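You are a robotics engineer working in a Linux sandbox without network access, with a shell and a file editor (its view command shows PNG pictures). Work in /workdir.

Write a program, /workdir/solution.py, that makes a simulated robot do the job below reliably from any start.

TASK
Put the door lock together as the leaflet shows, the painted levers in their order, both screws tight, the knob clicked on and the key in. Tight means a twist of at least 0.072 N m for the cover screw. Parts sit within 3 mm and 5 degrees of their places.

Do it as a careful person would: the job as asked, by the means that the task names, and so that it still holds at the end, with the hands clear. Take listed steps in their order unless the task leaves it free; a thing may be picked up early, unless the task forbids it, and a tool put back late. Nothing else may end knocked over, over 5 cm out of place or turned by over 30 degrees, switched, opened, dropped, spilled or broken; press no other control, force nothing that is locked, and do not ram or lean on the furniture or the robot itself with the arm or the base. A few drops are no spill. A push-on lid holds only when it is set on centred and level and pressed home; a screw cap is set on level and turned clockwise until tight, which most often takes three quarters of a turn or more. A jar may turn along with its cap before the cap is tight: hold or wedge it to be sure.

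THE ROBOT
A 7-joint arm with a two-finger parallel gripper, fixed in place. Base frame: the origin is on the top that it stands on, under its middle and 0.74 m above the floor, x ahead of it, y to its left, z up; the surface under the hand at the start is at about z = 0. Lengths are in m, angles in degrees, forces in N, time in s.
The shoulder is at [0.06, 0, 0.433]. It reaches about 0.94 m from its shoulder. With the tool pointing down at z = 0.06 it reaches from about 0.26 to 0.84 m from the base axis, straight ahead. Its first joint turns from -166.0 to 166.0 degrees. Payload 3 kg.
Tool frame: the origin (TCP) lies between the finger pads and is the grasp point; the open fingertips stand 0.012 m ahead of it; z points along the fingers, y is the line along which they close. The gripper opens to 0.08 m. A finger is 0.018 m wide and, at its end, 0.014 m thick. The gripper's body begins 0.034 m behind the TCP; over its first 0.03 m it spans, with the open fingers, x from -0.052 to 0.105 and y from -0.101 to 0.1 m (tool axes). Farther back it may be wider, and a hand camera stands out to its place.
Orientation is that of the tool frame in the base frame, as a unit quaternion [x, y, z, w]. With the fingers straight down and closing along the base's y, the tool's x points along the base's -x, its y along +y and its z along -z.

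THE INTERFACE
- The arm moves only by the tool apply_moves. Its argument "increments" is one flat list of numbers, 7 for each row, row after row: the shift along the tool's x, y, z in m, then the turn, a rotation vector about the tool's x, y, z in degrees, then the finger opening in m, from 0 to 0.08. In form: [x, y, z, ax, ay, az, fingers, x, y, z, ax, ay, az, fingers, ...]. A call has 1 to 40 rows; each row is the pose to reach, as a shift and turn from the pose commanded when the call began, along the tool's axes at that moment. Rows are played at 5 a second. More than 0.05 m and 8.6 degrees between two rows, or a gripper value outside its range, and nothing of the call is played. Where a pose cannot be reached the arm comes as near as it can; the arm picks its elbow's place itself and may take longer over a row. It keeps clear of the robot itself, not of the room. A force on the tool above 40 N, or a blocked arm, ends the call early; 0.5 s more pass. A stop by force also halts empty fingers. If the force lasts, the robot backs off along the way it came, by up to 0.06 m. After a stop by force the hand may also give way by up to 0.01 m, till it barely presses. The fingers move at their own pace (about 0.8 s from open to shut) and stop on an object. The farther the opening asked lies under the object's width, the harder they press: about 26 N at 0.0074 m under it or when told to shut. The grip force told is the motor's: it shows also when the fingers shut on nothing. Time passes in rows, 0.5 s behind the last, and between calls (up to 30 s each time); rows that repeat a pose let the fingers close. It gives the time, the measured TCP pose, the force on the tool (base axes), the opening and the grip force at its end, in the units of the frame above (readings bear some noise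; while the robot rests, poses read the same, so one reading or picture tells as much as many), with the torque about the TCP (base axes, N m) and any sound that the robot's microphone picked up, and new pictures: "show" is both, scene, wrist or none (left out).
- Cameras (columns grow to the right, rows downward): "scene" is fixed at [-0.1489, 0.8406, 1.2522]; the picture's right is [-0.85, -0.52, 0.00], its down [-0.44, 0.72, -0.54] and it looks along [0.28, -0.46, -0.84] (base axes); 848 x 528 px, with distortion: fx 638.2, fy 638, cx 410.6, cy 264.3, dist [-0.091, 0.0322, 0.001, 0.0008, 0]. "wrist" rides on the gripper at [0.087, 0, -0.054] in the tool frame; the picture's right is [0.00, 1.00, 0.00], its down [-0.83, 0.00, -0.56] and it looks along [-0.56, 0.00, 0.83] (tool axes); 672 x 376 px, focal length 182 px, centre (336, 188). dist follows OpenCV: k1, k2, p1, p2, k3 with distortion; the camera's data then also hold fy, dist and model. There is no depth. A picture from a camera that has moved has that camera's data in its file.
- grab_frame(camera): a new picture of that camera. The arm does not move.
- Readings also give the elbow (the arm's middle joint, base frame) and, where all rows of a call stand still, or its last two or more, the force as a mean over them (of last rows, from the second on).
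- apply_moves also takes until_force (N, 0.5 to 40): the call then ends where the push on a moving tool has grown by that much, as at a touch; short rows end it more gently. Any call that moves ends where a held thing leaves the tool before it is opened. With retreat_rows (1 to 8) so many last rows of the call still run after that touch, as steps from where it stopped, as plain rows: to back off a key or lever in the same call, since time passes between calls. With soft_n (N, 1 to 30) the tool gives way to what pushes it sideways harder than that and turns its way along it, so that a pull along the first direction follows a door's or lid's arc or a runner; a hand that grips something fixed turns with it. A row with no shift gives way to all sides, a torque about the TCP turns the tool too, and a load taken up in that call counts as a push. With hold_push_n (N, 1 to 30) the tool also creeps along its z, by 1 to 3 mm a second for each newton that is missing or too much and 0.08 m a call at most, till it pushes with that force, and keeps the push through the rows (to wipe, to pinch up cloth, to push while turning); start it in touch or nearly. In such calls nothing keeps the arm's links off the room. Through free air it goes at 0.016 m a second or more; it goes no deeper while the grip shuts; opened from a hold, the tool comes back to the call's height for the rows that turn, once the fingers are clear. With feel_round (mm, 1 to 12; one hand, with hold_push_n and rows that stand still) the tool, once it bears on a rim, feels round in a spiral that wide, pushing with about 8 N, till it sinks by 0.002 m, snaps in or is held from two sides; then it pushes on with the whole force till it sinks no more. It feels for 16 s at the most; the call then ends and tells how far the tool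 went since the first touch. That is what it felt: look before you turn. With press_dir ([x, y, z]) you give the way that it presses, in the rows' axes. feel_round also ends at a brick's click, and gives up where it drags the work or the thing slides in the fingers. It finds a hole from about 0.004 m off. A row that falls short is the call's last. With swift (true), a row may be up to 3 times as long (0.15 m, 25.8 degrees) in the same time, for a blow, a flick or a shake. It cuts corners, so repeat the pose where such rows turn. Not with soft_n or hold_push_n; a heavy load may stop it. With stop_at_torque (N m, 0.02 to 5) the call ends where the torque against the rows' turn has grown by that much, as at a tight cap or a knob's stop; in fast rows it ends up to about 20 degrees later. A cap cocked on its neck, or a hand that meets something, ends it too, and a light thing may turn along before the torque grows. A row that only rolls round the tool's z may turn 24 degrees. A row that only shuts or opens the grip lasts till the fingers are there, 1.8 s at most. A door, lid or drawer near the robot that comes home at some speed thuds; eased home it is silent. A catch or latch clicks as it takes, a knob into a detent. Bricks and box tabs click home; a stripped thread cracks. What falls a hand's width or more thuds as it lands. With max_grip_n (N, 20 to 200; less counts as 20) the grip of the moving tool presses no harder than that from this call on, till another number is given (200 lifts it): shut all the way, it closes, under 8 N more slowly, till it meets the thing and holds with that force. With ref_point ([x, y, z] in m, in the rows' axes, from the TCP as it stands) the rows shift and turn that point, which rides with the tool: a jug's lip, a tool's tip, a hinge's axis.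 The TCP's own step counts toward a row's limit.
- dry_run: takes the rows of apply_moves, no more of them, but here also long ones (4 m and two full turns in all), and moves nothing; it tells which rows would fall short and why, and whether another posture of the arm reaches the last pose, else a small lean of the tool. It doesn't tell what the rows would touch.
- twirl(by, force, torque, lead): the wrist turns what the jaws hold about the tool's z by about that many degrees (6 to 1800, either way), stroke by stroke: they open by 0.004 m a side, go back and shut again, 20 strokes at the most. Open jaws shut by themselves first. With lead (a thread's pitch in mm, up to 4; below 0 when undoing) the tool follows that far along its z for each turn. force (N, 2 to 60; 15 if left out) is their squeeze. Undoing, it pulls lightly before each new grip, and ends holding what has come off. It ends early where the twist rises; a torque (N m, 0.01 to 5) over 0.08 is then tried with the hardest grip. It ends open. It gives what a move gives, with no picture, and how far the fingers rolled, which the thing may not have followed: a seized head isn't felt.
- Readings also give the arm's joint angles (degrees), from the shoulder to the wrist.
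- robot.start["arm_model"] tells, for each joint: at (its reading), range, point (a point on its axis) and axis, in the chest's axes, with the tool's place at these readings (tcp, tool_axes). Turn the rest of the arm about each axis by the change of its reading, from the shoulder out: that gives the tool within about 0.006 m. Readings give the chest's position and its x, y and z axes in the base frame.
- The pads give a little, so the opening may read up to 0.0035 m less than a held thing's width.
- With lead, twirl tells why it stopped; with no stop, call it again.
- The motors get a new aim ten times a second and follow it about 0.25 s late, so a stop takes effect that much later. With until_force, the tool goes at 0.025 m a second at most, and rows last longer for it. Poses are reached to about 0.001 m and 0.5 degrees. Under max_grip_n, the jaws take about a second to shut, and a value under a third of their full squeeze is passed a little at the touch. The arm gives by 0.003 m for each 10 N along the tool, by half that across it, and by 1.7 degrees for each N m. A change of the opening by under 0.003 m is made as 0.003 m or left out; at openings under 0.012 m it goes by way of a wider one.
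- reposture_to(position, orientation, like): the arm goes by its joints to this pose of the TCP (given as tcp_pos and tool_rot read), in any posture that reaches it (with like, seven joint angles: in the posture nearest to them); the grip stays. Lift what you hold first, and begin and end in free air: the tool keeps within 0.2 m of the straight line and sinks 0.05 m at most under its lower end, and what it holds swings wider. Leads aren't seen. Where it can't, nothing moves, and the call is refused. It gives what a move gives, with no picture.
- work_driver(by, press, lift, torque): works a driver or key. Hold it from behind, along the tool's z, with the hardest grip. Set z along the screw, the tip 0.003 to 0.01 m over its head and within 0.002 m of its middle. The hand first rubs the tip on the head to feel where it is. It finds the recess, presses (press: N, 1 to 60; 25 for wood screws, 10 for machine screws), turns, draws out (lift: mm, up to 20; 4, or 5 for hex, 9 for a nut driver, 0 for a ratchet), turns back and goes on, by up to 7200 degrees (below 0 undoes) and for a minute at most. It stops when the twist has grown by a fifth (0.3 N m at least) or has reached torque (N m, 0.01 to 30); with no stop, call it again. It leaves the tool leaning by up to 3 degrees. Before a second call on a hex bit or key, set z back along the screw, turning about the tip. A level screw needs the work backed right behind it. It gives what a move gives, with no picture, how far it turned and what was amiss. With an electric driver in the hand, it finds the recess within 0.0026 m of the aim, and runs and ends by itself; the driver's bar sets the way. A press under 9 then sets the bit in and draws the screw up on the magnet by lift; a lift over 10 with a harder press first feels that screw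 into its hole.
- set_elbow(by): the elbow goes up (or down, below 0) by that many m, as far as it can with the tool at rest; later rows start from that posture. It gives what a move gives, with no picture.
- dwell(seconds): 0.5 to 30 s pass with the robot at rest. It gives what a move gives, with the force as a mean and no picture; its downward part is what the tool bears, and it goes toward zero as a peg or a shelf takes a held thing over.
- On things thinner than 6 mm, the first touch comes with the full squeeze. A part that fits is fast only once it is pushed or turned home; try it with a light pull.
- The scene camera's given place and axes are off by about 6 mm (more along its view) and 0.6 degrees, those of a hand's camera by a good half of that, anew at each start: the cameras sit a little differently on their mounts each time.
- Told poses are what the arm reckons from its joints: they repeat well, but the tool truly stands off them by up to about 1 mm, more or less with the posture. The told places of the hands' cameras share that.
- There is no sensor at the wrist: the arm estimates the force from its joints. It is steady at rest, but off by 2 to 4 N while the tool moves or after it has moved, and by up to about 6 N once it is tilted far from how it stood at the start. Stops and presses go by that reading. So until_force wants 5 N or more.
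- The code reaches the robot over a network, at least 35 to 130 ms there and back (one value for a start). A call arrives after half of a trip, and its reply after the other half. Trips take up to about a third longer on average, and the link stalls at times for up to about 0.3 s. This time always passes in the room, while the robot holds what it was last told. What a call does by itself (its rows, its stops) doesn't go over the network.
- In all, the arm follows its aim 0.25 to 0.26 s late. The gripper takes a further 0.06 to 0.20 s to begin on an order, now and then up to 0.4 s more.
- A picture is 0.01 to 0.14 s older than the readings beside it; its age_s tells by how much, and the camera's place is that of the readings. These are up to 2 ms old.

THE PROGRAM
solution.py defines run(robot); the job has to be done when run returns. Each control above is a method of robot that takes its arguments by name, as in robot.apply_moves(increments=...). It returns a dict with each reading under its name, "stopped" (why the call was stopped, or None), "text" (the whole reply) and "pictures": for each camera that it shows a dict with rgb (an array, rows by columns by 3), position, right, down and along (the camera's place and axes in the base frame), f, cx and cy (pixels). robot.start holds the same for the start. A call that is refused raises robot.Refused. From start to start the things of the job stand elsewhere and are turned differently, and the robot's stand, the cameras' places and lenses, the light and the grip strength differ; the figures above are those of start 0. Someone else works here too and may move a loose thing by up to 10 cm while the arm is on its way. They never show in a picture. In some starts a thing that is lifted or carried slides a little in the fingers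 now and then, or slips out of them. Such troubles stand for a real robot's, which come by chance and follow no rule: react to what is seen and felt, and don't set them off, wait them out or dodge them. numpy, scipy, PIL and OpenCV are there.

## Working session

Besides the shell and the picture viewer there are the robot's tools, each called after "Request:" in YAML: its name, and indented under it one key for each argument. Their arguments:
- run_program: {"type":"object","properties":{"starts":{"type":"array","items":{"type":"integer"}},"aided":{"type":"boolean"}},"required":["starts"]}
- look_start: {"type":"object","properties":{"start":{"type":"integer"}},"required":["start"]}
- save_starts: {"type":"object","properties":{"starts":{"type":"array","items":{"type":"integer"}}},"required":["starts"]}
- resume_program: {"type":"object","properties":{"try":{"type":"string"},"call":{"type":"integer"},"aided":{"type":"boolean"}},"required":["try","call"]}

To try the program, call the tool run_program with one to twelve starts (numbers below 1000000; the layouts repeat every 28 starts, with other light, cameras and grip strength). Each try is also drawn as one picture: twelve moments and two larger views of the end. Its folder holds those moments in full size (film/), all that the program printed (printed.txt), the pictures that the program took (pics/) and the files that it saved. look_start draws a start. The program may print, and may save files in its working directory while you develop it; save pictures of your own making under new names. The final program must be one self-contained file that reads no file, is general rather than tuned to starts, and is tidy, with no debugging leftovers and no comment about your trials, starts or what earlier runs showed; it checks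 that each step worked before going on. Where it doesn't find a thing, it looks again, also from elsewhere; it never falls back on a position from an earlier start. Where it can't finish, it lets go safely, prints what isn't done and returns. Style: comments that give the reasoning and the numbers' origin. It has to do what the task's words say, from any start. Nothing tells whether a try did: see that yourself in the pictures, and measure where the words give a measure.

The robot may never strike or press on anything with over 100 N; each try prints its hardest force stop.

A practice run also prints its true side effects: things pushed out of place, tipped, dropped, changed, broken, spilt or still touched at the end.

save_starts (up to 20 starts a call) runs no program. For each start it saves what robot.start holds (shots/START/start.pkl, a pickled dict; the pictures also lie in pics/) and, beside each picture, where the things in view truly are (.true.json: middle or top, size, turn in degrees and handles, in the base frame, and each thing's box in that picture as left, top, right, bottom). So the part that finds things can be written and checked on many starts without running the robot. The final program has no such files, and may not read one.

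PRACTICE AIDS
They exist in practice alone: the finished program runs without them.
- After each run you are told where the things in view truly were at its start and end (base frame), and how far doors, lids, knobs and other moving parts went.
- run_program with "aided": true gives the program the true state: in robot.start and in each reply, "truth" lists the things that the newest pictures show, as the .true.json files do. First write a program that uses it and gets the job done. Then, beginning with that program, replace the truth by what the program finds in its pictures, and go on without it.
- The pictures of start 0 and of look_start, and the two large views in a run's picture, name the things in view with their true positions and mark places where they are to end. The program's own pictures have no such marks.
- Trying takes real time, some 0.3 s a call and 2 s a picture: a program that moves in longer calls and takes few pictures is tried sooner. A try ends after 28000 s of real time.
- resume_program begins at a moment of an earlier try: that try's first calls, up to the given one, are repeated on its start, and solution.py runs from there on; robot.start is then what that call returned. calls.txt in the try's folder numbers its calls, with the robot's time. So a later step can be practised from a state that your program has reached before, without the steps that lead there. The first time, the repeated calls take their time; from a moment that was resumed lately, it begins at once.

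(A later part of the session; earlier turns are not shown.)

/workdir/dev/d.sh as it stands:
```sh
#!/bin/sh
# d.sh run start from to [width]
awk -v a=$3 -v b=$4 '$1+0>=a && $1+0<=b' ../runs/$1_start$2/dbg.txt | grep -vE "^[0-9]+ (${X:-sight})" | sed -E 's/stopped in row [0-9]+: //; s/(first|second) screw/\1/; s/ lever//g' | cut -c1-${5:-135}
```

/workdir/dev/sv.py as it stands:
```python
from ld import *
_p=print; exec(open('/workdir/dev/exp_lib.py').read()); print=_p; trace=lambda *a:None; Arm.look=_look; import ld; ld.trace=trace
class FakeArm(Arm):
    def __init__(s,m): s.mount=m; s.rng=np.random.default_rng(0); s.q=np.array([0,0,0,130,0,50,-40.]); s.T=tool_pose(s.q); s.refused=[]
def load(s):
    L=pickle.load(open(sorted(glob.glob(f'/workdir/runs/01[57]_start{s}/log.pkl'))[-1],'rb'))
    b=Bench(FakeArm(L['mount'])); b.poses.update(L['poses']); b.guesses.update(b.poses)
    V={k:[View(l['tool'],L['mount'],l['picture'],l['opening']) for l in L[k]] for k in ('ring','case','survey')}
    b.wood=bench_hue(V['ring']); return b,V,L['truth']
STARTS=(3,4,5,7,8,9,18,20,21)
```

View /workdir/v/a.png

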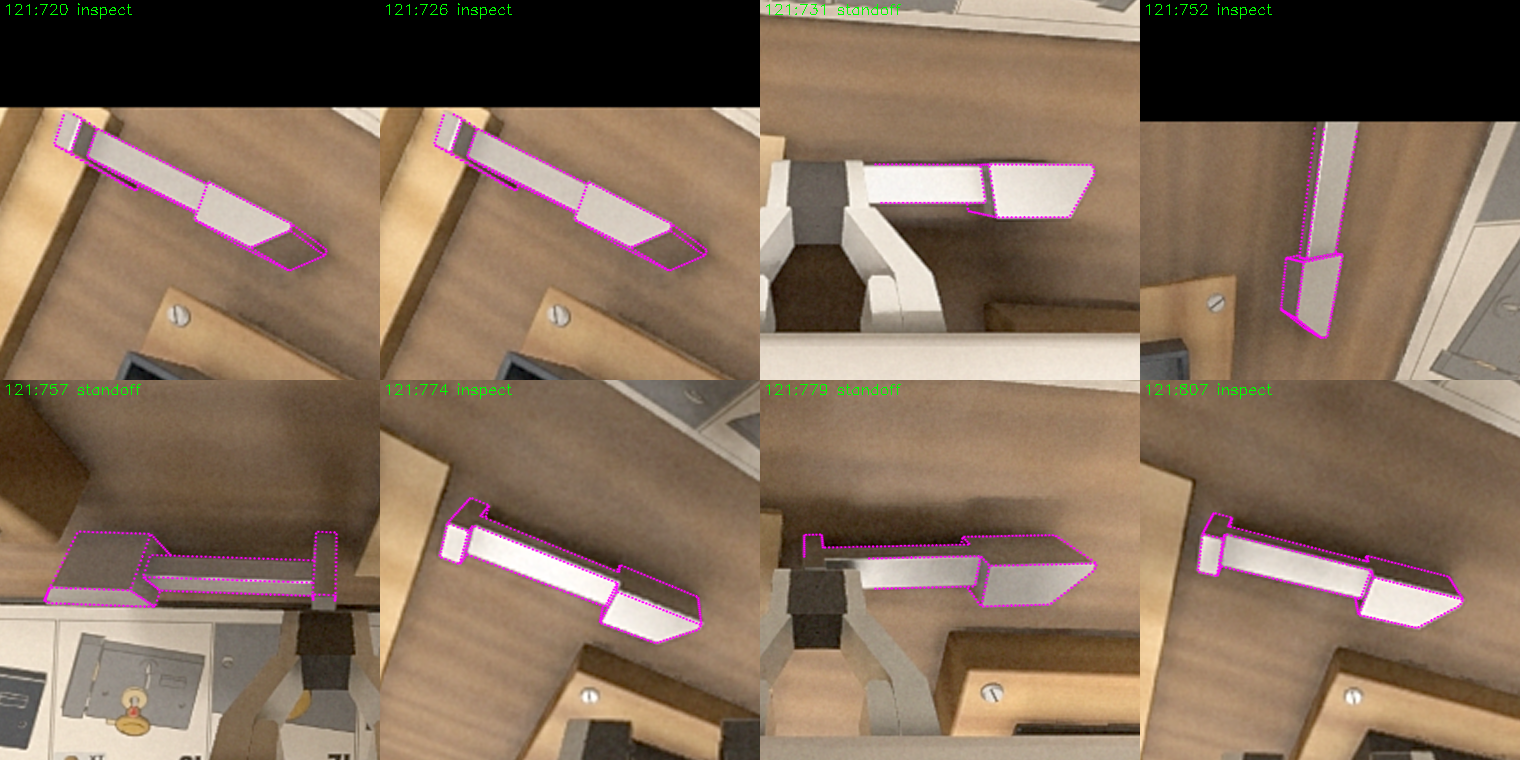

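```bash
cd /workdir/dev; cat ../src/d_parts.py; X='sight|peck' ./d.sh 024 121 1380 1660 150
```

```text
# ----------------------------------------------------------------------------
# The things of the job, measured from close pictures (mm). Each stands on z = 0
# of its frame and is turned as it sits in the case: x toward the keep, y toward
# the snib.
# ----------------------------------------------------------------------------

BOARD, FLOOR, RIM = 22, 25, 45
SPINDLE_AXIS, KEY_AXIS, PIVOT = (14, 16), (5, -42), (-46, -14)
POSTS = ((-62, 18), (60, 16))


def ring(outer, inner, z0, z1, x=0, y=0):
    return prism(circle(outer, x, y), z0, z1, [circle(inner, x, y)])


def case_solids():
    walls = [(-80, -77, -65, 65), (-77, 80, -65, -62), (-77, 21.6, 62, 65), (42.4, 80, 62, 65),
             (77, 80, -62, -30), (77, 80, 2, 31), (77, 80, 53, 62)]
    ribs = [(-24, -12, -3.5, -0.3), (-24, -12, -27.7, -24.5), (-33.8, -30.7, -22, -6), (-33, -13, 31.6, 34.5),
            (-33, -13, 49.5, 52.4), (28, 40, 34.5, 37.5), (28, 40, 46.5, 49.5)]
    return ([box(-104.4, 127.6, -91.6, 91.6, 0, BOARD), box(-80, 80, -65, 65, BOARD, FLOOR),
             box(80, 115.5, -71.3, 71.3, BOARD, FLOOR), box(16, 48, 65, 78, BOARD, FLOOR),
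             box(-46.5, -42, 34.5, 49.5, FLOOR, 39),
             ring(11, 7.3, FLOOR, 28, *SPINDLE_AXIS), ring(5.5, 3.5, FLOOR, 28, *KEY_AXIS),
             lathe([(7.5, FLOOR), (7.5, 29)], *PIVOT), lathe([(3.5, 29), (3.5, 41.8), (1.8, RIM)], *PIVOT)]
            + [box(*wall, FLOOR, RIM) for wall in walls] + [box(*rib, FLOOR, 28.8) for rib in ribs]
            + [ring(6.5, 2.8, FLOOR, RIM, *post) for post in POSTS]
            + [lathe([(3, FLOOR), (3, 38.5), (1.6, 41)], 101, y) for y in (-63, 63)]
            + [lathe([(4.5, BOARD), (4.5, 23.5)], x, y) for x in (-94, 117.3) for y in (-81.4, 81.4)])


def lever(colour, belly):
    """A lever about its pivot hole; the five differ in how far the belly bulges."""
    outline = [(-10, -7), (-7, -10), (22.5, -10), (35, -belly), (65, -belly), (74.5, -12), (92, -12), (92, 12),
               (10, 12), (-7, 10), (-10, 7)]
    return Thing(colour, [prism(outline, 0, 2.4, [circle(4.1), rectangle(60, 68, -7.2, 7.2), rectangle(72, 80, -4.3, 4.3)]),
                          mark(rectangle(8, 56, -9.2, 11), 2.4)], ((9, -9, 2.4), (55, 9, 2.4)))


def knob_solids():
    rings = ((20, 11.6, 26), (25.9, 16.1, 30), (27, 16.5, 40.4), (24.5, 13.4, 44), (18.1, 10, 47.7))
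    return [lathe([(11, 0), (11, 26)]), loft([level(circle(1) * [a, b], z) for a, b, z in rings])]


UPRIGHT, LEAFLET_LEAN = np.eye(3), rot(0, 60)
HALVES, QUARTERS, ALL_ROUND = (rot(2, np.arange(0, 360, step)) for step in (180, 90, 15))
SCREW = Thing('grey', [lathe([(2.3, 0), (2.3, 11.7)]), lathe([(4.3, 11.7), (4.3, 14.1), (3.3, 15.5)])],
              spacing=1, spins=2, twins=ALL_ROUND)
THINGS = {
    'stand': Thing('grey', [box(*PLATE), lathe([(112, 0), (112, 70)], sides=40)], None, UPRIGHT, 4),
    'case': Thing('grey', case_solids(), ((-75, -60, 25), (112, 60, 27)), UPRIGHT),
    'leaflet': Thing('grey', [box(-210, 210, 0, 305, -1, 0)], ((-208, 2, 0), (208, 303, 0)), LEAFLET_LEAN, 4),
    'drivers': Thing('green', [box(-95, 95, -35, 35, 0, 70), box(23, 63, -20, 20, 110, 224),
                               lathe([(14, 100), (14, 196)], -40.5, 0)], ((25, -17, 130), (60, 17, 224)), UPRIGHT, 4),
    'rack': Thing('wood', [box(-130, 130, -128, 128, 0, 6)]
                  + [box(x - 4, x + 4, -119, 119, 6, 14.8) for x in (-102, -42, 40, 100)], None, UPRIGHT, 4),
    'pin block': Thing('wood', [box(-79, 79, -20, 20, 0, 22.6)], None, UPRIGHT, 2),
    'cover': Thing('grey', [prism(rectangle(-80, 80, -65, 65), 0, 2.5,
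                                  [circle(3.1, *POSTS[0]), circle(3.1, *POSTS[1]), circle(7.7, *SPINDLE_AXIS)]),
                            box(-57.2, -18.1, -33, -21, 2.5, 12.5), lathe([(13.8, 2.5), (13.8, 8.5)], 5, -46.5),
                            mark(circle(4, *KEY_AXIS), 8.5), mark(rectangle(2.4, 7.6, -55.7, -45), 8.5)]),
    'keep': Thing('grey', [box(-15.4, 15.4, -71, 71, 21, 23.3), box(12.6, 15.4, -71, 71, 0, 21),
                           box(-15.4, 12.6, -71, -55, 0, 21), box(-15.4, 12.6, 55, 71, 0, 21)]),
    'red lever': lever('red', 13.4), 'blue lever': lever('blue', 15.3), 'green lever': lever('green', 14.3),
    'orange lever': lever('orange', 16.2), 'yellow lever': lever('yellow', 17.2),
    'latch bolt': Thing('grey', [box(-50.5, -43.4, -12, 10.6, 0, 15), box(-43.4, 12.7, -2, 6, 0, 13), moved(
        prism([(12.7, 0), (50.3, 0), (50.3, 2.8), (37.8, 17), (12.7, 17)], -12, 8), rot(0, 90))]),
    'deadbolt': Thing('brass', [box(-62, 26.8, -9.8, 9.8, 0, 3.1), box(26.8, 62.1, -14.8, 14.8, 0, 15.9),
                                lathe([(3, 3), (3, 15.8), (1.6, 19)], -2, 0)]),
    'knob': Thing('brass', knob_solids(), twins=HALVES),
    'rose': Thing('brass', [lathe([(20, 0), (20, 7.5), (17.3, 10)], sides=32), mark(circle(6.1), 10)],
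                  spins=2, twins=ALL_ROUND),
    'snib': Thing('brass', [box(-14, 14, 2.3, 12.3, 0, 19), box(-9.3, 9.3, -3.2, 2.3, 0, 14),
                            box(-8, 8, -12.3, -3.2, 0, 14)]),
    'follower': Thing('brass', [lathe([(6.8, 0), (6.8, 3.5)]), lathe([(10, 3.5), (10, 16.5)]),
                                box(-9, -2.2, 4, 20.5, 4, 14.6),
                                prism(circle(6.8), 16.5, 22.5, [rectangle(-4.3, 4.3, -4.3, 4.3)])]),
    'key': Thing('grey', [moved(prism(circle(13, 0, 59.7), -2.2, 2.2, [circle(5.6, 0, 62.4)]), rot(2, 90) @ rot(0, 90)),
                          lathe([(2.9, 0), (2.9, 48)]), box(-1.3, 1.3, -12.8, -2, 5, 18.2)]),
    'spindle': Thing('grey', [box(-4, 4, -4, 4, 0, 56)], twins=np.r_[QUARTERS, QUARTERS @ rot(0, 180)]),
    'spring': Thing('striped', [moved(lathe([(6.6, -17.2), (6.6, 17.2)]), rot(1, 90))], spins=0, twins=HALVES,
                    coils=[moved(lathe([(6.7, x), (6.7, x + 2)]), rot(1, 90)) for x in (-12, -1, 10)]),
    'first screw': SCREW, 'second screw': SCREW,
}
1383 inspect second 3 0.63 vs [-9.8 -1.7 -1.1 0 -51.1]
1383 plan second 1.41 8.6 22.6 [] True [6.8 0 23.3 0.2 0 -180]
1389 standoff second 0.57 vs [-9.3 -1.1 -1.1 0 -51.1]
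1391 down second [-1 0.6 0 0.1 -0.1 -0.1] 0 False
1393 shut second 6.4 8.6 39.2
1393 held second 0.57 vs [-9.7 0.2 -1.1 0 -52.1]
1396 watch second 0.49 0.49 [0 0 0.1 0 0 0] vs [-9.6 0 -0.6 0 -50.1]
1403 watch second 0.59 0.59 [0 0 0 0 0 0] vs [-5.7 -5.2 -4.1 0 -108.9]
1405 watch second 0.5 0.5 [0 0 0 0 0 0] vs [-5.9 -5.7 -4.2 0 -108.9]
1408 watch second 0.51 0.51 [0 0 0 0 0 0] vs [-6.7 -5.1 -4.2 0 -108.9]
1414 check second 0.43 0.13 [-0.3 0 0.1 0 0 0] vs [-9.5 -8.4 -2.6 0 -78]
1423 inspect second 3 0.69 vs [-1.4 6.2 1 0 13.4]
1423 plan second 66.41 8.6 22.6 [] False [11.6 0 16.8 60.6 -0.1 169.3]
1429 standoff second 0.48 vs [-1 6.3 1 0 13.4]
1431 down second [-0.1 0.8 -0.3 0 0 -0.3] 0 False
1433 shut second 15.2 8.6 38.2
1434 second: the fingers did not shut on the second screw.
1444 inspect second 3 0.61 vs [11.9 -37.7 -21.8 0 -2.6]
1444 plan second 125.61 4.95 9.95 [] False [-10.9 0.3 1.1 3.3 -73.7 -3.3]
1449 standoff second 0.24 vs [11.8 -38 -21.8 0 -2.6]
1451 down second [0.1 -0.9 1.3 0 0 -0.1] 2 False
1453 shut second 0.0 4.95 30.3
1454 second: the fingers did not shut on the second screw.
1465 inspect second 3 0.65 vs [15 -26 -26.1 0 39.7]
1465 second: the hand cannot get at the second screw.
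1474 inspect second 3 0.65 vs [10.3 -38.2 -21.7 0 -3]
1474 plan second 115.75 4.95 13.95 [] False [11.8 -0.9 1.4 -1 71.5 -5.5]
1479 standoff second 0.0 vs [10.3 -38.2 -21.7 0 -3]
1481 down second [0.1 0.5 1.1 0 -0.1 -0.2] 2 True
1483 shut second 0.0 4.95 30.6
1484 second: the fingers did not shut on the second screw.
1487 GAVE UP second no way on with the second screw
1488 FITTED second t=3654 cpu=289 sim=2319 mem=306
1496 straddle first [0 0.5 -3.1] 59.7 True
1498 twirl first 540.0 4.5 3.5 14.8 2364.3 None
1500 twirl first 1080.0 3.6 3.4 15.2 2403.6 None
1502 twirl first 1620.0 2.7 2.2 15.6 2442.9 None
1504 twirl first 2160.0 1.8 2.1 14.4 2481.9 None
1506 twirl first 2182.0 1.2 1.2 14.4 2503.7 the twist at the wrist rose to the torque asked for
1515 straddle second [0.8 0 -2.7] 59.9 True
1517 twirl second 0.0 4.5 4.1 0.0 2520.0 the jaws are shut, and hold nothing
1526 check second 0.25 21.42 [33 22.3 -13.2 -1.6 -75 -1.7] vs [11.2 -44.7 -21.7 0 -3]
1532 inspect second 3 0.69 vs [3.1 -1 -5.8 0 -59.6]
1532 plan second 8.16 8.6 22.6 [] True [8.4 0 23.8 -5.4 0 -179.9]
1540 standoff second 0.4 vs [3.1 -0.8 -5.8 0 -59.6]
1542 down second [-0.2 -0.1 0 0.2 0.2 0.1] 0 False
1544 shut second 15.2 8.6 38.8
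1545 second: the fingers did not shut on the second screw.
1554 inspect second 3 0.78 vs [-1.1 -0.5 0.9 0 -4.4]
1554 plan second 14.54 8.6 22.6 [] False [-10.8 0 18.9 -0.1 -28.6 -0.1]
1562 standoff second 0.53 vs [-1.7 -0.5 0.9 0 -4.4]
1564 down second [0.9 -0.6 0.9 0 0.1 0.2] 0 False
1566 shut second 8.0 8.6 39.2
1566 held second 0.47 vs [-1.5 -0.1 0.9 0 -4.4]
1569 watch second 0.52 0.52 [0 0.1 0 0 0 0] vs [-1.6 0.2 0.3 0 -4.4]
1576 watch second 0.62 0.62 [0 -0.1 0 0 0 0] vs [0 -1.4 0.2 0 -4]
1587 inspect second 3 0.89 vs [-0.2 -0.4 -0.3 0 0]
1587 plan second 1.14 8.6 22.6 [] True [0 0 22.5 0 0 -150]
1592 standoff second 0.68 vs [0.4 0.4 -0.2 0 0]
1594 down second [-0.3 -0.9 -0.3 -0.2 -0.2 0.1] 0 False
1596 shut second 8.0 8.6 39.4
1596 held second 0.71 vs [1.2 0.4 -0.2 0 -1]
1599 watch second 0.69 0.69 [0 0 0 0 0 0] vs [0.6 0.9 -0.4 0 -1]
1605 watch second 0.7 0.7 [0 0 0.2 0 0 0] vs [-1.2 1.7 -0.3 0 -0.9]
1607 watch second 0.66 0.66 [0 0 0.1 0 0 0] vs [-1 1 -0.6 0 -0.9]
1620 watch second 0.75 0.75 [0 0 0 0 0 0] vs [-0.4 1.5 -0.2 0 -1.8]
1633 watch second 0.7 0.7 [0 0 0 0 0 0] vs [-0.8 1.2 -0.3 0 -2.8]
1646 watch second 0.75 0.75 [0 0 0 0 0 0] vs [-0.4 0.8 -0.5 0 -2.6]
1658 second: the second screw would not go into its seat.
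```

```bash
cd /workdir/dev; X='sight|peck' ./d.sh 024 121 935 1380 130; timeout 100 python3 lg.py 024 121:1383,1383-,1393-,1408,1414,1423,1444,1532
```

```text
949 inspect cover 4 1.2 vs [-0.1 -0.1 -0.5 -0.1 0]
959 inspect second 3 0.8 vs [-1.5 -3.7 -0.3 0 -47]
959 plan second 0.78 8.6 22.6 [] False [0 0 22.5 0 0 180]
964 standoff second 0.44 vs [-1.3 -3.9 -0.3 0 -47]
966 down second [-0.2 -0.1 0.1 -0.4 0.1 0.3] 0 False
968 shut second 8.0 8.6 38.8
968 held second 0.44 vs [-1.6 -4.1 -0.3 0 -47]
971 watch second 0.33 0.33 [0 0 0 0 0 0] vs [-2.5 -4.9 -0.9 0 -47]
975 watch second 0.38 0.38 [0 0 0 0 0 0] vs [3.8 -2.6 -0.3 0 -46.9]
990 inspect cover 5 1.22 vs [-0.3 0.1 -0.2 -0.2 0]
990 plan cover 2.3 12.0 26.0 [] True [-29 -27 15.5 0 0 180]
995 standoff cover 0.82 vs [-0.1 -0.4 -0.1 -0.1 0.1]
997 down cover [-0.4 -0.2 0.1 0.1 -0.1 -0.1] 0 False
999 shut cover 13.6 12.0 39.2
999 held cover 0.85 vs [-0.4 -0.7 -0.1 -0.3 0.1]
1002 watch cover 0.85 0.85 [0 0 0.1 0.1 0.1 0] vs [-0.8 -1.4 0.1 -0.3 0]
1011 watch cover 0.88 0.88 [0 -0.1 0 -0.1 0 0] vs [0 -0.7 0.7 -0.2 0.4]
1013 watch cover 0.88 0.88 [0 -0.1 -0.1 -0.1 0 0] vs [-0.4 -0.3 0.5 0.1 0.3]
1026 watch cover 0.87 0.87 [0 0 -0.1 0.2 0.2 0] vs [-0.7 -0.9 0.6 0 0.2]
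1039 watch cover 0.88 0.88 [0 0 0 0 0.2 0] vs [-0.4 -0.9 0 -0.1 0.3]
1052 watch cover 0.85 0.85 [0 0 0 0 0.1 0] vs [-0.2 -1.2 -0.2 0.3 0.2]
1064 cover: the cover would not go into its seat.
1072 watch cover 0.85 0.85 [0 0.1 0 -0.1 0.1 0] vs [-0.2 -0.1 0.6 0.3 0.2]
1086 inspect cover 4 1.21 vs [0.1 -0.5 -0.5 -0.3 0]
1086 plan cover 2.28 12.0 26.0 [] True [-29 -27 15.5 0 0 180]
1091 standoff cover 0.88 vs [0.1 -0.3 -0.3 -0.3 0]
1093 down cover [-0.4 0.1 -0.3 0.1 0 0.1] 0 False
1095 shut cover 13.6 12.0 38.4
1095 held cover 0.82 vs [0 0.4 -0.2 -0.2 0.2]
1098 cover: the part slipped out of the fingers.
1105 inspect cover 3 1.25 vs [-0.3 -0.4 -0.4 -0.1 0]
1105 plan cover 2.2 12.0 26.0 [] True [-29 -27 15.5 0 0 -180]
1110 standoff cover 0.87 vs [-0.2 0 -0.2 -0.1 0]
1112 down cover [-0.5 -0.1 0.6 -0.1 0 -0.1] 0 False
1114 shut cover 13.6 12.0 38.7
1114 held cover 0.82 vs [-0.4 0.5 -0.1 -0.2 0.1]
1117 watch cover 0.85 0.85 [0 -0.1 0 0 0 0] vs [-0.5 0 0.3 -0.2 0.4]
1125 watch cover 0.85 0.85 [0 0 0.1 -0.1 -0.1 0] vs [-0.1 -0.8 -0.2 0 0.3]
1127 watch cover 0.87 0.87 [0 0 -0.1 -0.1 0 0] vs [-0.6 -0.9 0.2 0 0.1]
1132 watch cover 0.85 0.85 [0 0.1 0.1 0 -0.1 0] vs [0 -0.6 -0.2 0 0.1]
1138 check cover 0.85 1.19 [0.3 -1.1 -0.3 0.2 0 0.1] vs [-0.3 -0.7 -0.7 0.1 0.2]
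1151 inspect cover 3 1.07 vs [-0.3 -0.1 -0.6 0.1 0]
1151 FITTED cover t=2859 cpu=194 sim=1773 mem=254
1160 inspect first 3 0.75 vs [-0.3 -0.1 -0.3 0 3]
1160 plan first 24.46 8.6 18.6 [] None [-8.9 0 14.9 -0.1 -81 -0.1]
1165 standoff first 0.61 vs [0.4 0.5 -0.3 0 3]
1167 down first [-0.5 0.1 0 0 0.1 0.2] 0 False
1170 shut first 7.6 8.6 39.0
1172 slid first [-10 100 0] [-9 99.6 1.1] False [0.3 0.4 -0.3]
1190 inspect first 3 0.74 vs [-0.3 -0.2 -0.2 0 0.7]
1190 plan first 14.09 16.0 26.0 [] None [12.2 -4.7 10.4 52 72 83.9]
1198 standoff first 0.58 vs [-0.8 -0.2 -0.2 0 0.7]
1200 down first [0.8 0.3 0.3 -0.1 0.3 0] 0 False
1203 shut first 14.4 16.0 38.6
1205 slid first [-60 20 0] [-59.8 19.5 0.4] False [1.4 1.7 0]
1223 inspect first 3 0.75 vs [-0.2 0 -0.1 0 -0.4]
1223 plan first 90.44 8.6 22.6 [] False [-10.3 -0.1 15.8 112.6 0.6 -140.1]
1228 standoff first 0.58 vs [-0.3 0.3 0 0 -0.4]
1230 down first [0.4 -0.1 1.8 -0.1 0.1 0] 2 False
1232 shut first 7.6 8.6 39.2
1232 held first 0.68 vs [-0.1 0.9 0 0 -1.4]
1235 watch first 0.48 0.48 [0 0 0.1 0 0 0] vs [-0.8 0.7 0.3 0 -1.4]
1241 watch first 0.64 0.64 [0 0 -0.1 0 0 0] vs [0 -1.3 -0.5 0 -1.5]
1252 inspect first 3 0.67 vs [-0.9 -1.2 -0.3 0 3.6]
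1252 plan first 12.43 8.6 22.6 [] False [-10.8 0 18.7 0 -29.6 0.1]
1260 standoff first 0.44 vs [-0.7 -1.7 -0.3 0 3.6]
1262 down first [-0.4 -0.1 1.3 0 0 0] 2 False
1264 shut first 7.6 8.6 39.2
1264 held first 0.64 vs [-0.7 -0.5 -0.3 0 3.6]
1267 watch first 0.4 0.4 [0 0 0 0 0 0] vs [-0.5 -0.3 -1 0 3.6]
1273 watch first 0.58 0.58 [0 0 0 0 0 0] vs [0.6 0.2 -0.9 0 -4.8]
1286 inspect first 3 0.87 vs [0.2 -1.2 -0.2 0 0]
1286 plan first 2.44 8.6 22.6 [] True [0 0 22.5 0 0 180]
1291 standoff first 0.69 vs [0.7 -1.4 -0.2 0 0]
1293 down first [-0.7 0.2 -1 0.1 -0.2 0.1] 0 False
1295 shut first 7.6 8.6 39.5
1295 held first 0.56 vs [1.1 -0.5 -0.2 0 0]
1298 watch first 0.79 0.79 [0 0 -0.1 0 0 0] vs [1 -0.8 -0.2 0 0]
1304 watch first 0.68 0.68 [0 0 0.1 0 0 0] vs [1.3 0 -0.5 0 0.1]
1306 watch first 0.56 0.56 [0 0 0.2 0 0 0] vs [1 0.4 -0.5 0 0.1]
1319 watch first 0.64 0.64 [0 0 0.1 0 0 0] vs [1.4 0.3 -0.8 0 0.4]
1330 watch first 0.63 0.63 [0 0 0.1 0 0 0] vs [0.7 0.5 -0.4 0 0.3]
1336 check first 0.7 0.47 [-0.3 0.9 0 0 0 0] vs [0.1 0 0.3 0 0]
1336 FITTED first t=3288 cpu=227 sim=2066 mem=306
1342 inspect second 3 0.7 vs [-1 0.2 -0.2 0 0.6]
1342 plan second 20.23 8.6 22.6 [] True [12 0.1 19.7 -41.3 -0.2 -174.9]
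1349 standoff second 0.44 vs [-0.7 0.2 -0.2 0 0.6]
1351 down second [0.2 0.4 -0.7 0.1 -0.3 -0.2] 0 False
1353 shut second 7.6 8.6 38.9
1353 held second 0.63 vs [-0.3 0.5 -0.2 0 0.6]
1356 watch second 0.51 0.51 [0 0 0 0 0 0] vs [0.6 0.1 -0.7 0 0.6]
1363 watch second 0.53 0.53 [0 0 -0.1 0 0 0] vs [0.1 -0.1 -0.2 0 -2.8]
1365 watch second 0.57 0.57 [0 -0.1 0.2 0 0 0] vs [-0.7 -0.4 0.1 0 -2.8]
1368 watch second 0.41 0.41 [0 0 0 0 0 0] vs [0 0.3 0.3 0 -2.7]
1374 check second 0.46 0.17 [-0.2 -0.2 -0.1 0 0 0] vs [-5.6 -0.8 -2.9 0 -81]
```

View /workdir/v/a.png

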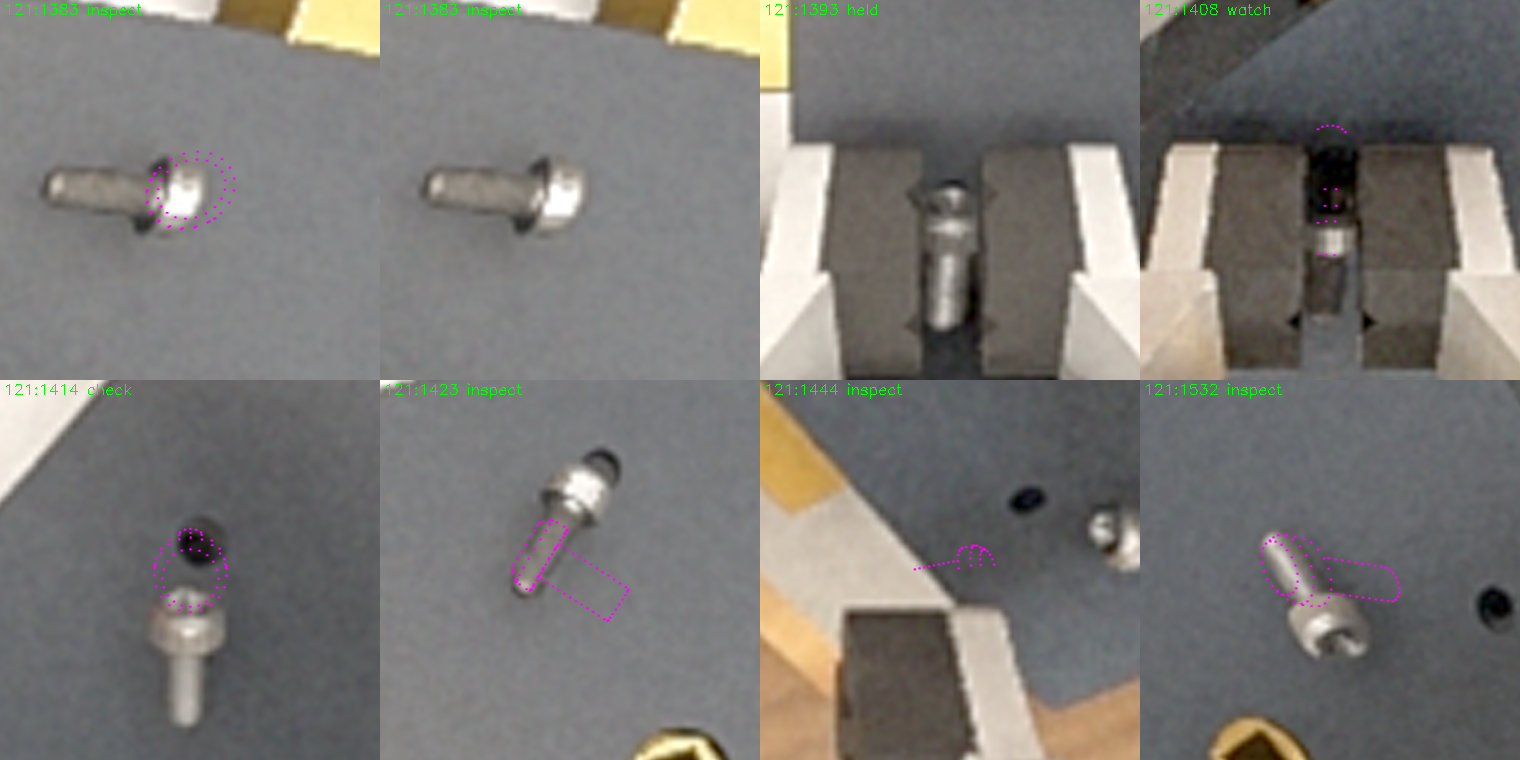

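```bash
cd /workdir/dev; cat ../src/g_search.py
```

```text
# ----------------------------------------------------------------------------
# Searching pictures for a thing whose pose is not known
# ----------------------------------------------------------------------------

COLOURS = ('grey', 'brass', 'red', 'blue', 'yellow', 'green', 'orange', 'wood', 'striped')

# Drawings, lettering and coils look like small parts, so all edges within these outlines are left out.
PATTERNED = {'leaflet': grid(np.linspace(-216, 216, 20), np.linspace(-6, 311, 15), [0]) * MM,
           'cover': grid([-56, -21], [-53, -42], [2.5]) * MM, 'spring': 1.08 * THINGS['spring'].corners}


def hues(rgb):
    """log(red / green) and log(green / blue): the same in light and shade."""
    logs = np.log(cv2.GaussianBlur(rgb.astype(np.float32), (0, 0), 0.7) + 10)
    return logs[..., :2] - logs[..., 1:]


def stripes(rgb):
    """How strongly light and dark alternate all over a patch of 5 x 5 pixels, as on a spring's coils."""
    light, patch = np.log(rgb.sum(-1, dtype=np.float32) + 60), np.ones((5, 5))
    ripple = cv2.morphologyEx(light, cv2.MORPH_CLOSE, patch) - cv2.morphologyEx(light, cv2.MORPH_OPEN, patch)
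    return cv2.morphologyEx(ripple, cv2.MORPH_OPEN, patch)


def bench_hue(views):
    """The hue of the wooden bench. Colours are told against it, which takes out the camera's cast."""
    found = np.concatenate([hues(view.rgb)[view.clear][::20] for view in views])
    return np.median(found[np.abs(found.sum(1) - 0.6) < 0.3], 0)


class Evidence:
    """A picture's colour classes, and its sharp edges as far as no known thing accounts for them."""

    def __init__(self, view, wood):
        self.view = view
        a, b = np.moveaxis(hues(view.rgb) - wood, -1, 0)
        glare = (view.smooth[..., 0] > 240) & (view.smooth[..., 1] > 228)
        grey = (a + b < -0.22) & (a > -0.6) & (b > -0.62)
        classes = (grey, (b > 0.21) & (np.abs(a) < 0.35) | glare, (a > 0.33) & (b < 0.08), (a < -0.42) & (b < -0.58),
                   (b > 0.35) & (a < 0.1) & (a > -0.35), (a < -0.55) & (b > -0.3), (a > 0.1) & (b > 0.13), ~grey,
                   stripes(view.rgb) > 0.12)
        self.colours = sum(found.ravel().astype(np.uint16) << bit for bit, found in enumerate(classes))

        # An edge's direction is kept as a complex number of twice its angle,
        # so that clutter, which runs every way, adds up to nothing.
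        image = cv2.GaussianBlur(view.rgb.astype(np.float32), (0, 0), 0.6)
        slopes = cv2.Sobel(image, -1, 1, 0, scale=1 / 8) + 1j * cv2.Sobel(image, -1, 0, 1, scale=1 / 8)
        doubled = (slopes * slopes).sum(-1) + 1e-6
        strength, across = np.sqrt(np.abs(doubled)), np.sqrt(doubled / np.abs(doubled))
        pixels, step = np.stack(np.indices(strength.shape)[::-1], -1), np.stack([across.real, across.imag], -1)
        ridge = (strength >= sample(strength, pixels + step)) & (strength > sample(strength, pixels - step))
        plain = ridge * view.clear * np.clip((strength / (length(image) + 60) - 0.018) / 0.03, 0, 1)
        self.pixels = np.flatnonzero(plain)
        self.edges = (plain * across * across).ravel()[self.pixels].astype(np.complex64)
        self.owners, self.unrest = {}, None

    def forget(self, name):
        if self.owners.pop(name, np.False_).any():
            self.unrest = None

    def explain(self, name, T, others):
        """Put the edges along a thing's own down to that thing."""
        thing, drawn = THINGS[name], np.zeros(self.view.clear.shape, np.uint8)
        if self.view.shows(self.view.project(carry(T, thing.points[::7]))).any():
            shown = self.view.edge_points(thing, T, others)
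            ends = thing.points[shown, None] + thing.steps[shown, None] * np.array([[-0.5], [0.5]])
            cv2.polylines(drawn, self.view.project(carry(T, ends)).round().astype(np.int32), False, 1, 3)
        if name in PATTERNED:
            rim = carry(T, PATTERNED[name])
            rim = rim[carry(inv(self.view.T), rim)[:, 2] > 0.02]
            if len(rim):
                cv2.fillConvexPoly(drawn, cv2.convexHull(self.view.project(rim).astype(np.int32)), 1)
        if drawn.any():
            self.owners[name], self.unrest = drawn.ravel()[self.pixels] > 0, None

    def busy(self, least):
        """The pixels next to open edges of that strength."""
        if self.unrest is None:
            self.unrest = (100 * np.abs(self.open_edges(2))).astype(np.uint8)
        return self.unrest >= 100 * least

    def open_edges(self, blur):
        free = ~np.any([np.zeros(len(self.pixels), bool), *self.owners.values()], 0)
        image = np.zeros(self.view.clear.shape + (2,), np.float32)
        image.view(np.complex64).ravel()[self.pixels[free]] = self.edges[free] * (2.5 * blur)
        return cv2.GaussianBlur(image, (0, 0), blur).view(np.complex64).ravel()

    def index(self, x, y, z):
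        """Pixel numbers for camera coordinates, and whether the picture shows them."""
        (rows, columns), scale = self.view.clear.shape, self.view.f / np.maximum(z, 1e-3)
        u = np.clip(x * scale + columns / 2, 0, columns - 1).astype(np.int32)
        pixels = np.clip(y * scale + rows / 2, 0, rows - 1).astype(np.int32) * columns + u
        return pixels, self.view.clear.ravel()[pixels]

    def has(self, colour, pixels):
        return (self.colours[pixels] >> COLOURS.index(colour)) & 1


class Search:
    """Poses are drawn at random through pixels of the thing's colour; the best are then varied and sifted."""

    def __init__(self, bench, name):
        self.thing, self.evidence, self.rng = THINGS[name], bench.evidence, bench.rng
        self.others, self.blocks = bench.others(name), bench.blocks(name) + STAND
        # Key and spindle stand in holes of the pin block, which its outline leaves out.
        self.solids = bench.blocks(name, 'pin block') + STAND

    def view_weights(self, points):
        """How much each picture counts for a point: the five nearest that show it."""
        weights = np.zeros((len(self.evidence), len(points)), np.float32)
        for weight, picture in zip(weights, self.evidence):
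            view = picture.view
            shown = np.flatnonzero(view.shows(view.project(points)))
            weight[shown] = ~shadowed(view.eye, points[shown], self.blocks) / length(points[shown] - view.eye)
        weights[weights < np.sort(weights, 0)[-5:][0]] = 0
        return weights / (weights.sum(0) + 1)

    def sight_lines(self, area):
        """Rays through pixels of the right colour next to open edges."""
        lines = []
        height = min((self.thing.rests[0] @ self.thing.tops[2].mean(0))[2], 0.02 if self.thing.loose else 1)
        for picture in self.evidence:
            view = picture.view
            pixels = np.flatnonzero(picture.busy(0.12))
            pixels = self.rng.permutation(pixels[picture.has(self.thing.colour, pixels) > 0])[:len(pixels) // 3 + 300]
            v, u = np.divmod(pixels, view.clear.shape[1])
            rays = np.c_[(np.c_[u, v] - view.centre) / view.f, np.ones(len(u))] @ view.T[:3, :3].T
            rays = rays[unit(rays)[:, 2] < -0.25]
            rays /= -rays[:, 2:]
            ends = view.eye + rays * (view.eye[2] - height)
            inside = gap(ends[:, None], 0, [area]) < 0
            rays, ends = rays[inside], ends[inside]
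            lines.append(np.c_[np.tile(view.eye, (len(rays), 1)), rays, ends])
        # Busy spots are thinned out, so that they do not crowd out a small part.
        lines = np.concatenate(lines)
        _, cell, crowd = np.unique(np.floor(lines[:, 6:8] / 0.01) @ [1, 1000], return_inverse=True, return_counts=True)
        return lines[self.rng.random(len(lines)) < 25 / crowd[cell], :6]

    def guesses(self, lines, count):
        """Poses that put a point of the thing on a sight line: flat on the bench, or raised and free to tilt."""
        thing, rng = self.thing, self.rng
        lines, rest = lines[rng.integers(len(lines), size=count)], rng.integers(len(thing.rests), size=count)
        free = thing.loose & (rng.random(count) < 0.6)
        R = rot(2, rng.uniform(0, 360, count)) @ thing.rests[rest]
        anchors = np.einsum('nij,nj->ni', R, thing.swatches(thing.rests, 48)[rest, rng.integers(48, size=count)])
        height = anchors[:, 2] - thing.foot(pose(R=thing.rests))[rest] + free * rng.triangular(0, 12, 62, count) * MM
        points = lines[:, :3] + lines[:, 3:] * (lines[:, 2] - height)[:, None]
        return pose(points - anchors, R), points, free

    def scores(self, poses, weights, samples, swatches, blur):
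        """Agreement in edges (up to about 1) plus agreement in colour (up to 0.5)."""
        thing, total = self.thing, np.zeros(len(poses))
        points, steps, left, right, sharp = (a[:samples].T.astype(np.float32) for a in thing.samples)
        tops = thing.swatches(poses, swatches).transpose(0, 2, 1).astype(np.float32)
        for weight, picture in zip(weights, self.evidence):
            seen = np.flatnonzero(weight)
            edges = picture.open_edges(blur) if len(seen) else None
            for some in (seen[start:start + 1000] for start in range(0, len(seen), 1000)):
                local = (inv(picture.view.T) @ poses[some]).astype(np.float32)
                R, shift = local[:, :3, :3].transpose(1, 0, 2), local[:, :3, 3:].transpose(1, 0, 2)
                eyes = -(R * shift).sum(0)
                a, b = eyes @ left > (points * left).sum(0), eyes @ right > (points * right).sum(0)
                (x, y, z), (dx, dy, dz) = R @ points + shift, R @ steps
                pixels, shown = picture.index(x, y, z)
                due = (a != b) | a & (sharp > 0)
                du, dv, edge = dx * z - x * dz, dy * z - y * dz, edges[pixels]
                agree = (edge.real * (dv * dv - du * du) - 2 * edge.imag * du * dv) / (du * du + dv * dv + 1e-9)
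                shown &= due
                score = (np.clip(agree, -0.3, 1) * shown).sum(1) / (0.6 * shown.sum(1) + 0.4 * due.sum(1) + 2)
                pixels, shown = picture.index(*((local[:, :3, :3] @ tops[some]).transpose(1, 0, 2) + shift))
                score += 0.5 * (picture.has(thing.colour, pixels) * shown).sum(1) / (0.6 * shown.sum(1) + 0.4 * swatches)
                total[some] += weight[some] * score
        return total

    def oddness(self, poses):
        """A deduction for poses that sink into something, float, or are not the right way up."""
        thing = self.thing
        if not thing.loose:
            return np.zeros(len(poses))
        sunk = gap(carry(poses, thing.inner[:12])[..., None, :], 0, self.solids, 0.0) < -1.5 * MM
        floating = gap(carry(poses, thing.samples[0][:120]), 0, self.blocks, 15 * MM)
        floating = np.minimum(floating, thing.foot(poses))
        return (0.5 * sunk.mean(1) + 0.02 * np.maximum(floating / MM - 2.5, 0)
                + 0.05 * np.minimum(tilt_of(poses) / 60, 1) * (thing.spins != 0))

    def varied(self, poses, free, size):
        """The poses, each moved by about so many mm; now and then turned half round, as parts look alike that way."""
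        thing, count = self.thing, len(poses)
        half = (thing.high - thing.low) / 2 / MM
        motion = self.rng.normal(size=(count, 6)) * size * self.rng.uniform(0.2, 1, (count, 1))
        motion[:, 3:] = np.degrees(motion[:, 3:] / np.sqrt(half @ half - half * half + 25))
        motion *= self.rng.random((count, 6)) < 0.7
        spin = np.degrees(motion[:, 2] * MM / thing.radius) * ~free + 180 * (self.rng.random(count) < 0.06)
        motion[~free, 2:] = 0
        flipped = thing.loose & (self.rng.random(count) < 0.1)
        motion[flipped, 3:] = 180 * np.eye(3)[self.rng.integers(3, size=flipped.sum())]
        poses = pose(spot(poses, thing.middle) + motion[:, :3] * MM,
                     rot(2, spin) @ poses[:, :3, :3] @ turn(motion[:, 3:])) @ pose(-thing.middle)
        foot = thing.foot(poses)
        poses[:, 2, 3] -= np.where(free, np.minimum(foot, 0), foot)
        return poses

    def distinct(self, poses, scores, count):
        """The best poses, leaving out those that nearly repeat a better one."""
        order = np.argsort(-scores)[:count * 8]
        marks = carry(poses[order], self.thing.samples[0][:6])
        kept, open_ = [], np.ones(len(order), bool)
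        while open_.any() and len(kept) < count:
            kept.append(open_.argmax())
            open_ &= length(marks - marks[kept[-1]]).mean(1) > 2 * MM + 0.08 * self.thing.radius
        return order[kept]

    def votes(self, points, weights):
        """For each point, how well the pictures agree on the thing's colour and an open edge there."""
        votes = np.full(len(points), 1e-3)
        for weight, picture in zip(weights, self.evidence):
            if weight.any():
                pixels = picture.index(*carry(inv(picture.view.T), points).T)[0]
                votes += weight * picture.has(self.thing.colour, pixels) * picture.busy(0.08)[pixels]
        return votes ** 3

    def sites(self, area, count):
        """Small areas round the spots where most is left unexplained."""
        lines, found = self.sight_lines(area), []
        if len(lines):
            points = self.guesses(lines, 20000)[1]
            votes = self.votes(points, self.view_weights(points))
            points = self.rng.choice(points, 1000, p=votes / votes.sum())
            apart = length(points[:, None] - points)
            crowd = (apart < 15 * MM).sum(1)
            while crowd.any() and len(found) < count:
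                found.append(around(points[crowd.argmax()], 50))
                crowd = crowd * (apart[crowd.argmax()] > 50 * MM)
        return found

    def run(self, area):
        """Likely poses within an area, the best first."""
        lines, count = self.sight_lines(area), 30000 if area.half[0] > 0.15 else 10000
        if not len(lines):
            return []
        poses, points, free = self.guesses(lines, count)
        weights = self.view_weights(points)
        votes = self.votes(points, weights)
        kept = self.rng.choice(count, count // 2, p=votes / votes.sum())
        poses = pose(points[kept], rot(2, self.rng.uniform(0, 360, len(kept)))) @ pose(-points[kept]) @ poses[kept]
        weights, free = weights[:, kept], free[kept]
        size = 2 + 0.15 * self.thing.radius / MM
        blur = float(np.clip(size / 5, 1.2, 3.5))
        scores = self.scores(poses, weights, 48, 16, blur)
        kept = np.argsort(-scores)[:1200]
        poses, weights, free = poses[kept], weights[:, kept], free[kept]
        scores = scores[kept] - 0.4 * self.oddness(poses)
        for step, keep in enumerate((250, 180, 120, 80, 55, 40, 28, 20, 14, 10, 8, 8)):
            kept, brood = self.distinct(poses, scores, keep), 8 + 2 * step
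            poses, weights, free = poses[kept], weights[:, kept], free[kept]
            if step in (3, 7):
                weights = self.view_weights(carry(poses, self.thing.swatches(poses, 6)).reshape(-1, 3))
                weights = weights.reshape(len(weights), -1, 6).sum(-1)
                weights[weights < np.sort(weights, 0)[-5:][0]] = 0
                weights /= np.maximum(weights.sum(0), 3)
            family = np.repeat(np.arange(len(poses)), brood)
            young = self.varied(poses[family], free[family], max(size * 0.76 ** step, 0.8))
            young[::brood] = poses
            scores = self.scores(young, weights[:, family], 70 + 20 * step, 24 + 2 * step, max(blur * 0.88 ** step, 1))
            best = scores.reshape(-1, brood).argmax(1) + np.arange(len(poses)) * brood
            poses, scores = young[best], scores[best] - self.oddness(young[best]) * min(0.4 + 0.15 * step, 1)
        return [poses[i] for i in self.distinct(poses, scores, 4)]

    def settled(self, T):
        """A small part set on what is under it: the pictures tell its height to a few mm only."""
        heights = np.arange(6, -4.1, -0.25)
        touching = gap(carry(raised(T, heights), self.thing.corners), 0, self.blocks) < 0.1 * MM
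        return raised(T, heights[touching.argmax()]) if touching.argmax() else None

    def judge(self, T):
        """Fit a pose finely; gives its merit (about 1 if it is right, under 0.7 if not) and the pose."""
        thing = self.thing
        weights = self.view_weights(carry(T, thing.swatches(T, 8))).sum(1)
        weights[weights < np.sort(weights)[-5:][0]] = 0
        views = [picture.view for picture, weight in zip(self.evidence, weights) if weight]
        spread = [3, 3, 3, 6, 6, 6] if thing.loose else [5, 5, 0.5, 0.1, 0.1, 3]
        T, found = fit(thing, T, views, spread, others=self.others, reach=3)
        rest = self.settled(thing.levelled(T)) if thing.radius < 19 * MM else None
        if rest is not None:
            rest, rest_found = fit(thing, rest, views, [3, 3, 0.01, 0.01, 0.01, 3], others=self.others, reach=3)
            T, found = (rest, rest_found) if rest_found > 0.7 * found else (T, found)
        score = self.scores(T[None], weights[:, None] / max(weights.sum(), 1e-6), 300, 48, 1)[0]
        return (0.6 if len(views) > 1 else 0.3) * (score + found) - self.oddness(T[None])[0], T
```

```bash
cd /workdir/dev; sed -n '/^class Thing/,$p' ../src/c_shapes.py; X='sight|peck' ./d.sh 024 117 495 542 130;  X='sight|peck' ./d.sh 024 117 1385 1482 130; timeout 100 python3 lg.py 024 117:514,523,533,540,1421,1430,1462,1473
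```

```text
class Thing(Shape):
    """A shape with what the search needs: its colour, points that have it, and the ways it can lie.

    A fixture has a stance. A round thing spins about one axis; twins are the turns that leave a thing alike.
    """

    def __init__(self, colour, solids, coloured=None, stance=None, spacing=1.5, spins=None, twins=(np.eye(3),), coils=()):
        super().__init__(solids, spacing)
        rng = np.random.default_rng(0)
        inner = rng.uniform(self.low, self.high, (1500, 3))
        self.inner = inner[self.holds(inner)]
        self.colour, self.centre, self.loose, self.spins = colour, self.inner.mean(0), stance is None, spins
        self.twins = pose(self.middle, np.array(twins)) @ pose(-self.middle)
        self.rests = self.stable_rests(rng) if self.loose else np.array([stance])
        self.surface = self.scatter(np.ones(len(self.normals)), 600, np.random.default_rng(0))
        self.tops = np.array([self.top(side, rng) if coloured is None else rng.uniform(*coloured, (48, 3)) * MM
                              for side in SIDES])

        # Edge points for the search, those first that show from most sides.
        looks = Shape([*solids, *coils], spacing) if coils else self
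        shown = np.where(looks.sharp, 1, 0.3) * (0.3 if self.loose else 1e-6)
        for eye in rot(2, np.arange(10, 360, 45)) @ np.array([0.15, 0, 0.25]) + self.middle:
            shown[looks.visible(eye)] += 1
        order = np.argsort(rng.exponential(size=len(shown)) / (shown * length(looks.steps)))
        self.samples = [a[order] for a in (looks.points, unit(looks.steps), looks.left, looks.right, looks.sharp)]

    def scatter(self, weights, count, rng):
        """Random points on the faces, with their normals."""
        a, b, c = self.triangles.transpose(1, 0, 2)
        area = length(np.cross(b - a, c - a)) * weights
        chosen = rng.choice(len(area), count, p=area / area.sum())
        points = np.einsum('ni,nij->nj', rng.dirichlet([1, 1, 1], count), self.triangles[chosen])
        good = self.holds(points - 0.3 * MM * self.normals[chosen])
        return points[good], self.normals[chosen[good]]

    def top(self, side, rng):
        """Points on the faces that look up when that side is up."""
        points, _ = self.scatter(self.normals @ side > 0.6, 200, rng)
        return np.resize(points[~self.hides(side + 0.01, points)], (48, 3))

    def swatches(self, T, count):
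        """Points to read the colour at. Upright faces of metal mirror the bench, so they lie on top."""
        return self.tops[(T[..., 2, :3] @ SIDES.T).argmax(-1), :count]

    def stable_rests(self, rng):
        """Upright for one half; for the other, on faces of the hull that the centre of mass lies over."""
        hull = ConvexHull(self.corners)
        normals, offsets = hull.equations[:, :3], hull.equations[:, 3]
        feet = self.centre - normals * (normals @ self.centre + offsets)[:, None]
        a, b, c = self.corners[hull.simplices].transpose(1, 0, 2)
        chance = length(np.cross(b - a, c - a)) * ((feet @ normals.T + offsets).max(1) < 0.01 * MM)
        return np.array([np.eye(3)] * 24 + [Rotation.align_vectors(-Z, normal)[0].as_matrix()
                                            for normal in rng.choice(normals, 24, p=chance / chance.sum())])

    def poise(self, R):
        """Height of the centre of mass over the lowest corner. A thing that is let go tips the way that lowers it."""
        return (R[..., 2, :3] @ (self.centre - self.corners).T).max(-1)

    def upright_twin(self, T):
        """Of the poses that look the same, the most upright one; a round thing gets its y axis level."""
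        twins = T @ (self.twins if self.spins is None else pose(R=rot(self.spins, np.arange(360))))
        return twins[(tilt_of(twins).round(1) + np.abs(twins[:, 2, 1]) * (self.spins is not None)).argmin()]

    def levelled(self, T):
        """The pose without a tilt that is too small for the pictures to tell."""
        if tilt_of(T) > (13 if self.radius < 10 * MM else np.degrees(1.3 * MM / self.radius)):
            return T
        return pose(spot(T, self.middle), rot(2, yaw_of(T))) @ pose(-self.middle)

    def foot(self, T):
        """Height of the lowest corner."""
        return (T[..., 2, :3] @ self.corners.T).min(-1) + T[..., 2, 3]
499 standoff orange 0.83 vs [0.1 1 1 0.2 0]
501 down orange [-0.2 -1.3 0.2 -0.1 0.2 0] 0 False
503 shut orange 27.0 28.2 38.0
503 held orange 0.79 vs [-0.2 -0.2 1 0.3 0.1]
506 watch orange 0.78 0.78 [0 0 -0.1 0 -0.1 0.1] vs [-0.1 0.3 0.9 0.2 0.4]
507 orange: the part slipped out of the fingers.
514 inspect orange 3 1.14 vs [-0.2 0.9 0.8 0.5 1.5]
514 plan orange 41.68 28.2 42.2 [] True [29.2 -2.1 15.4 0 15 0]
519 standoff orange 0.8 vs [0 0.8 0.8 0.3 1.5]
521 down orange [-0.1 -0.1 -0.6 -0.1 0 -0.1] 0 False
523 shut orange 0.0 28.2 29.7
524 orange: the fingers did not shut on the orange.
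533 inspect orange 3 1.22 vs [-0.2 0.9 0.9 0.2 -0.2]
533 orange: the hand cannot get at the orange.
540 inspect orange 3 1.17 vs [-0.4 0.6 0.7 0.2 -0.9]
540 orange: the hand cannot get at the orange.
541 GAVE UP orange no way on with the orange
542 FITTED orange t=1582 cpu=107 sim=889 mem=258
1392 watch key 0.47 0.47 [0 0 0 0 0 0] vs [-10.7 12 -6.2 -179.7 -42.8]
1395 watch key 0.43 0.43 [0 0 0 0 0 0] vs [-11.1 11.6 -6.1 179.8 -43.6]
1401 check key 0.35 1.86 [0 -0.6 0 0 0 -6.5] vs [-2.6 23.6 7.3 -24.4 -87]
1409 inspect key 3 0.67 vs [17.2 -9 11.5 -8.1 73.9]
1409 plan key 21.37 5.8 15.8 [] None [7.8 0 25.6 -145.3 0 -106.2]
1415 standoff key 0.23 vs [17 -9.4 11.5 -8.1 73.9]
1417 down key [0.6 -0.1 -0.8 0.2 0.2 -0.3] 0 False
1420 shut key 0.0 5.8 29.0
1421 key: the fingers did not shut on the key.
1437 inspect key 3 0.62 vs [16.7 -28.7 -7.9 -22.8 1.7]
1437 plan key 73.62 8.06 18.06 [] None [6.2 18.3 63 -104.5 -58.8 -89.6]
1445 standoff key 0.43 vs [16.8 -28.1 -7.9 -23 1.7]
1447 down key [0.2 0.3 -0.2 -0.1 0 0.1] 0 False
1450 shut key 4.4 8.06 37.9
1452 slid key [-60 30 0] [-59.8 29.2 -0.1] False [0.9 -1 1.6]
1462 inspect key 3 0.9 vs [0.5 0.4 0.9 83.2 1.2]
1462 key: the hand cannot get at the key.
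1473 inspect key 3 0.92 vs [0.5 0.4 0.2 20.2 0.3]
1473 key: the hand cannot get at the key.
1480 inspect key 3 0.88 vs [0.1 0.7 0.5 154 0.1]
1480 key: the hand cannot get at the key.
1481 GAVE UP key no way on with the key
1482 FITTED key t=4609 cpu=246 sim=2656 mem=320
```

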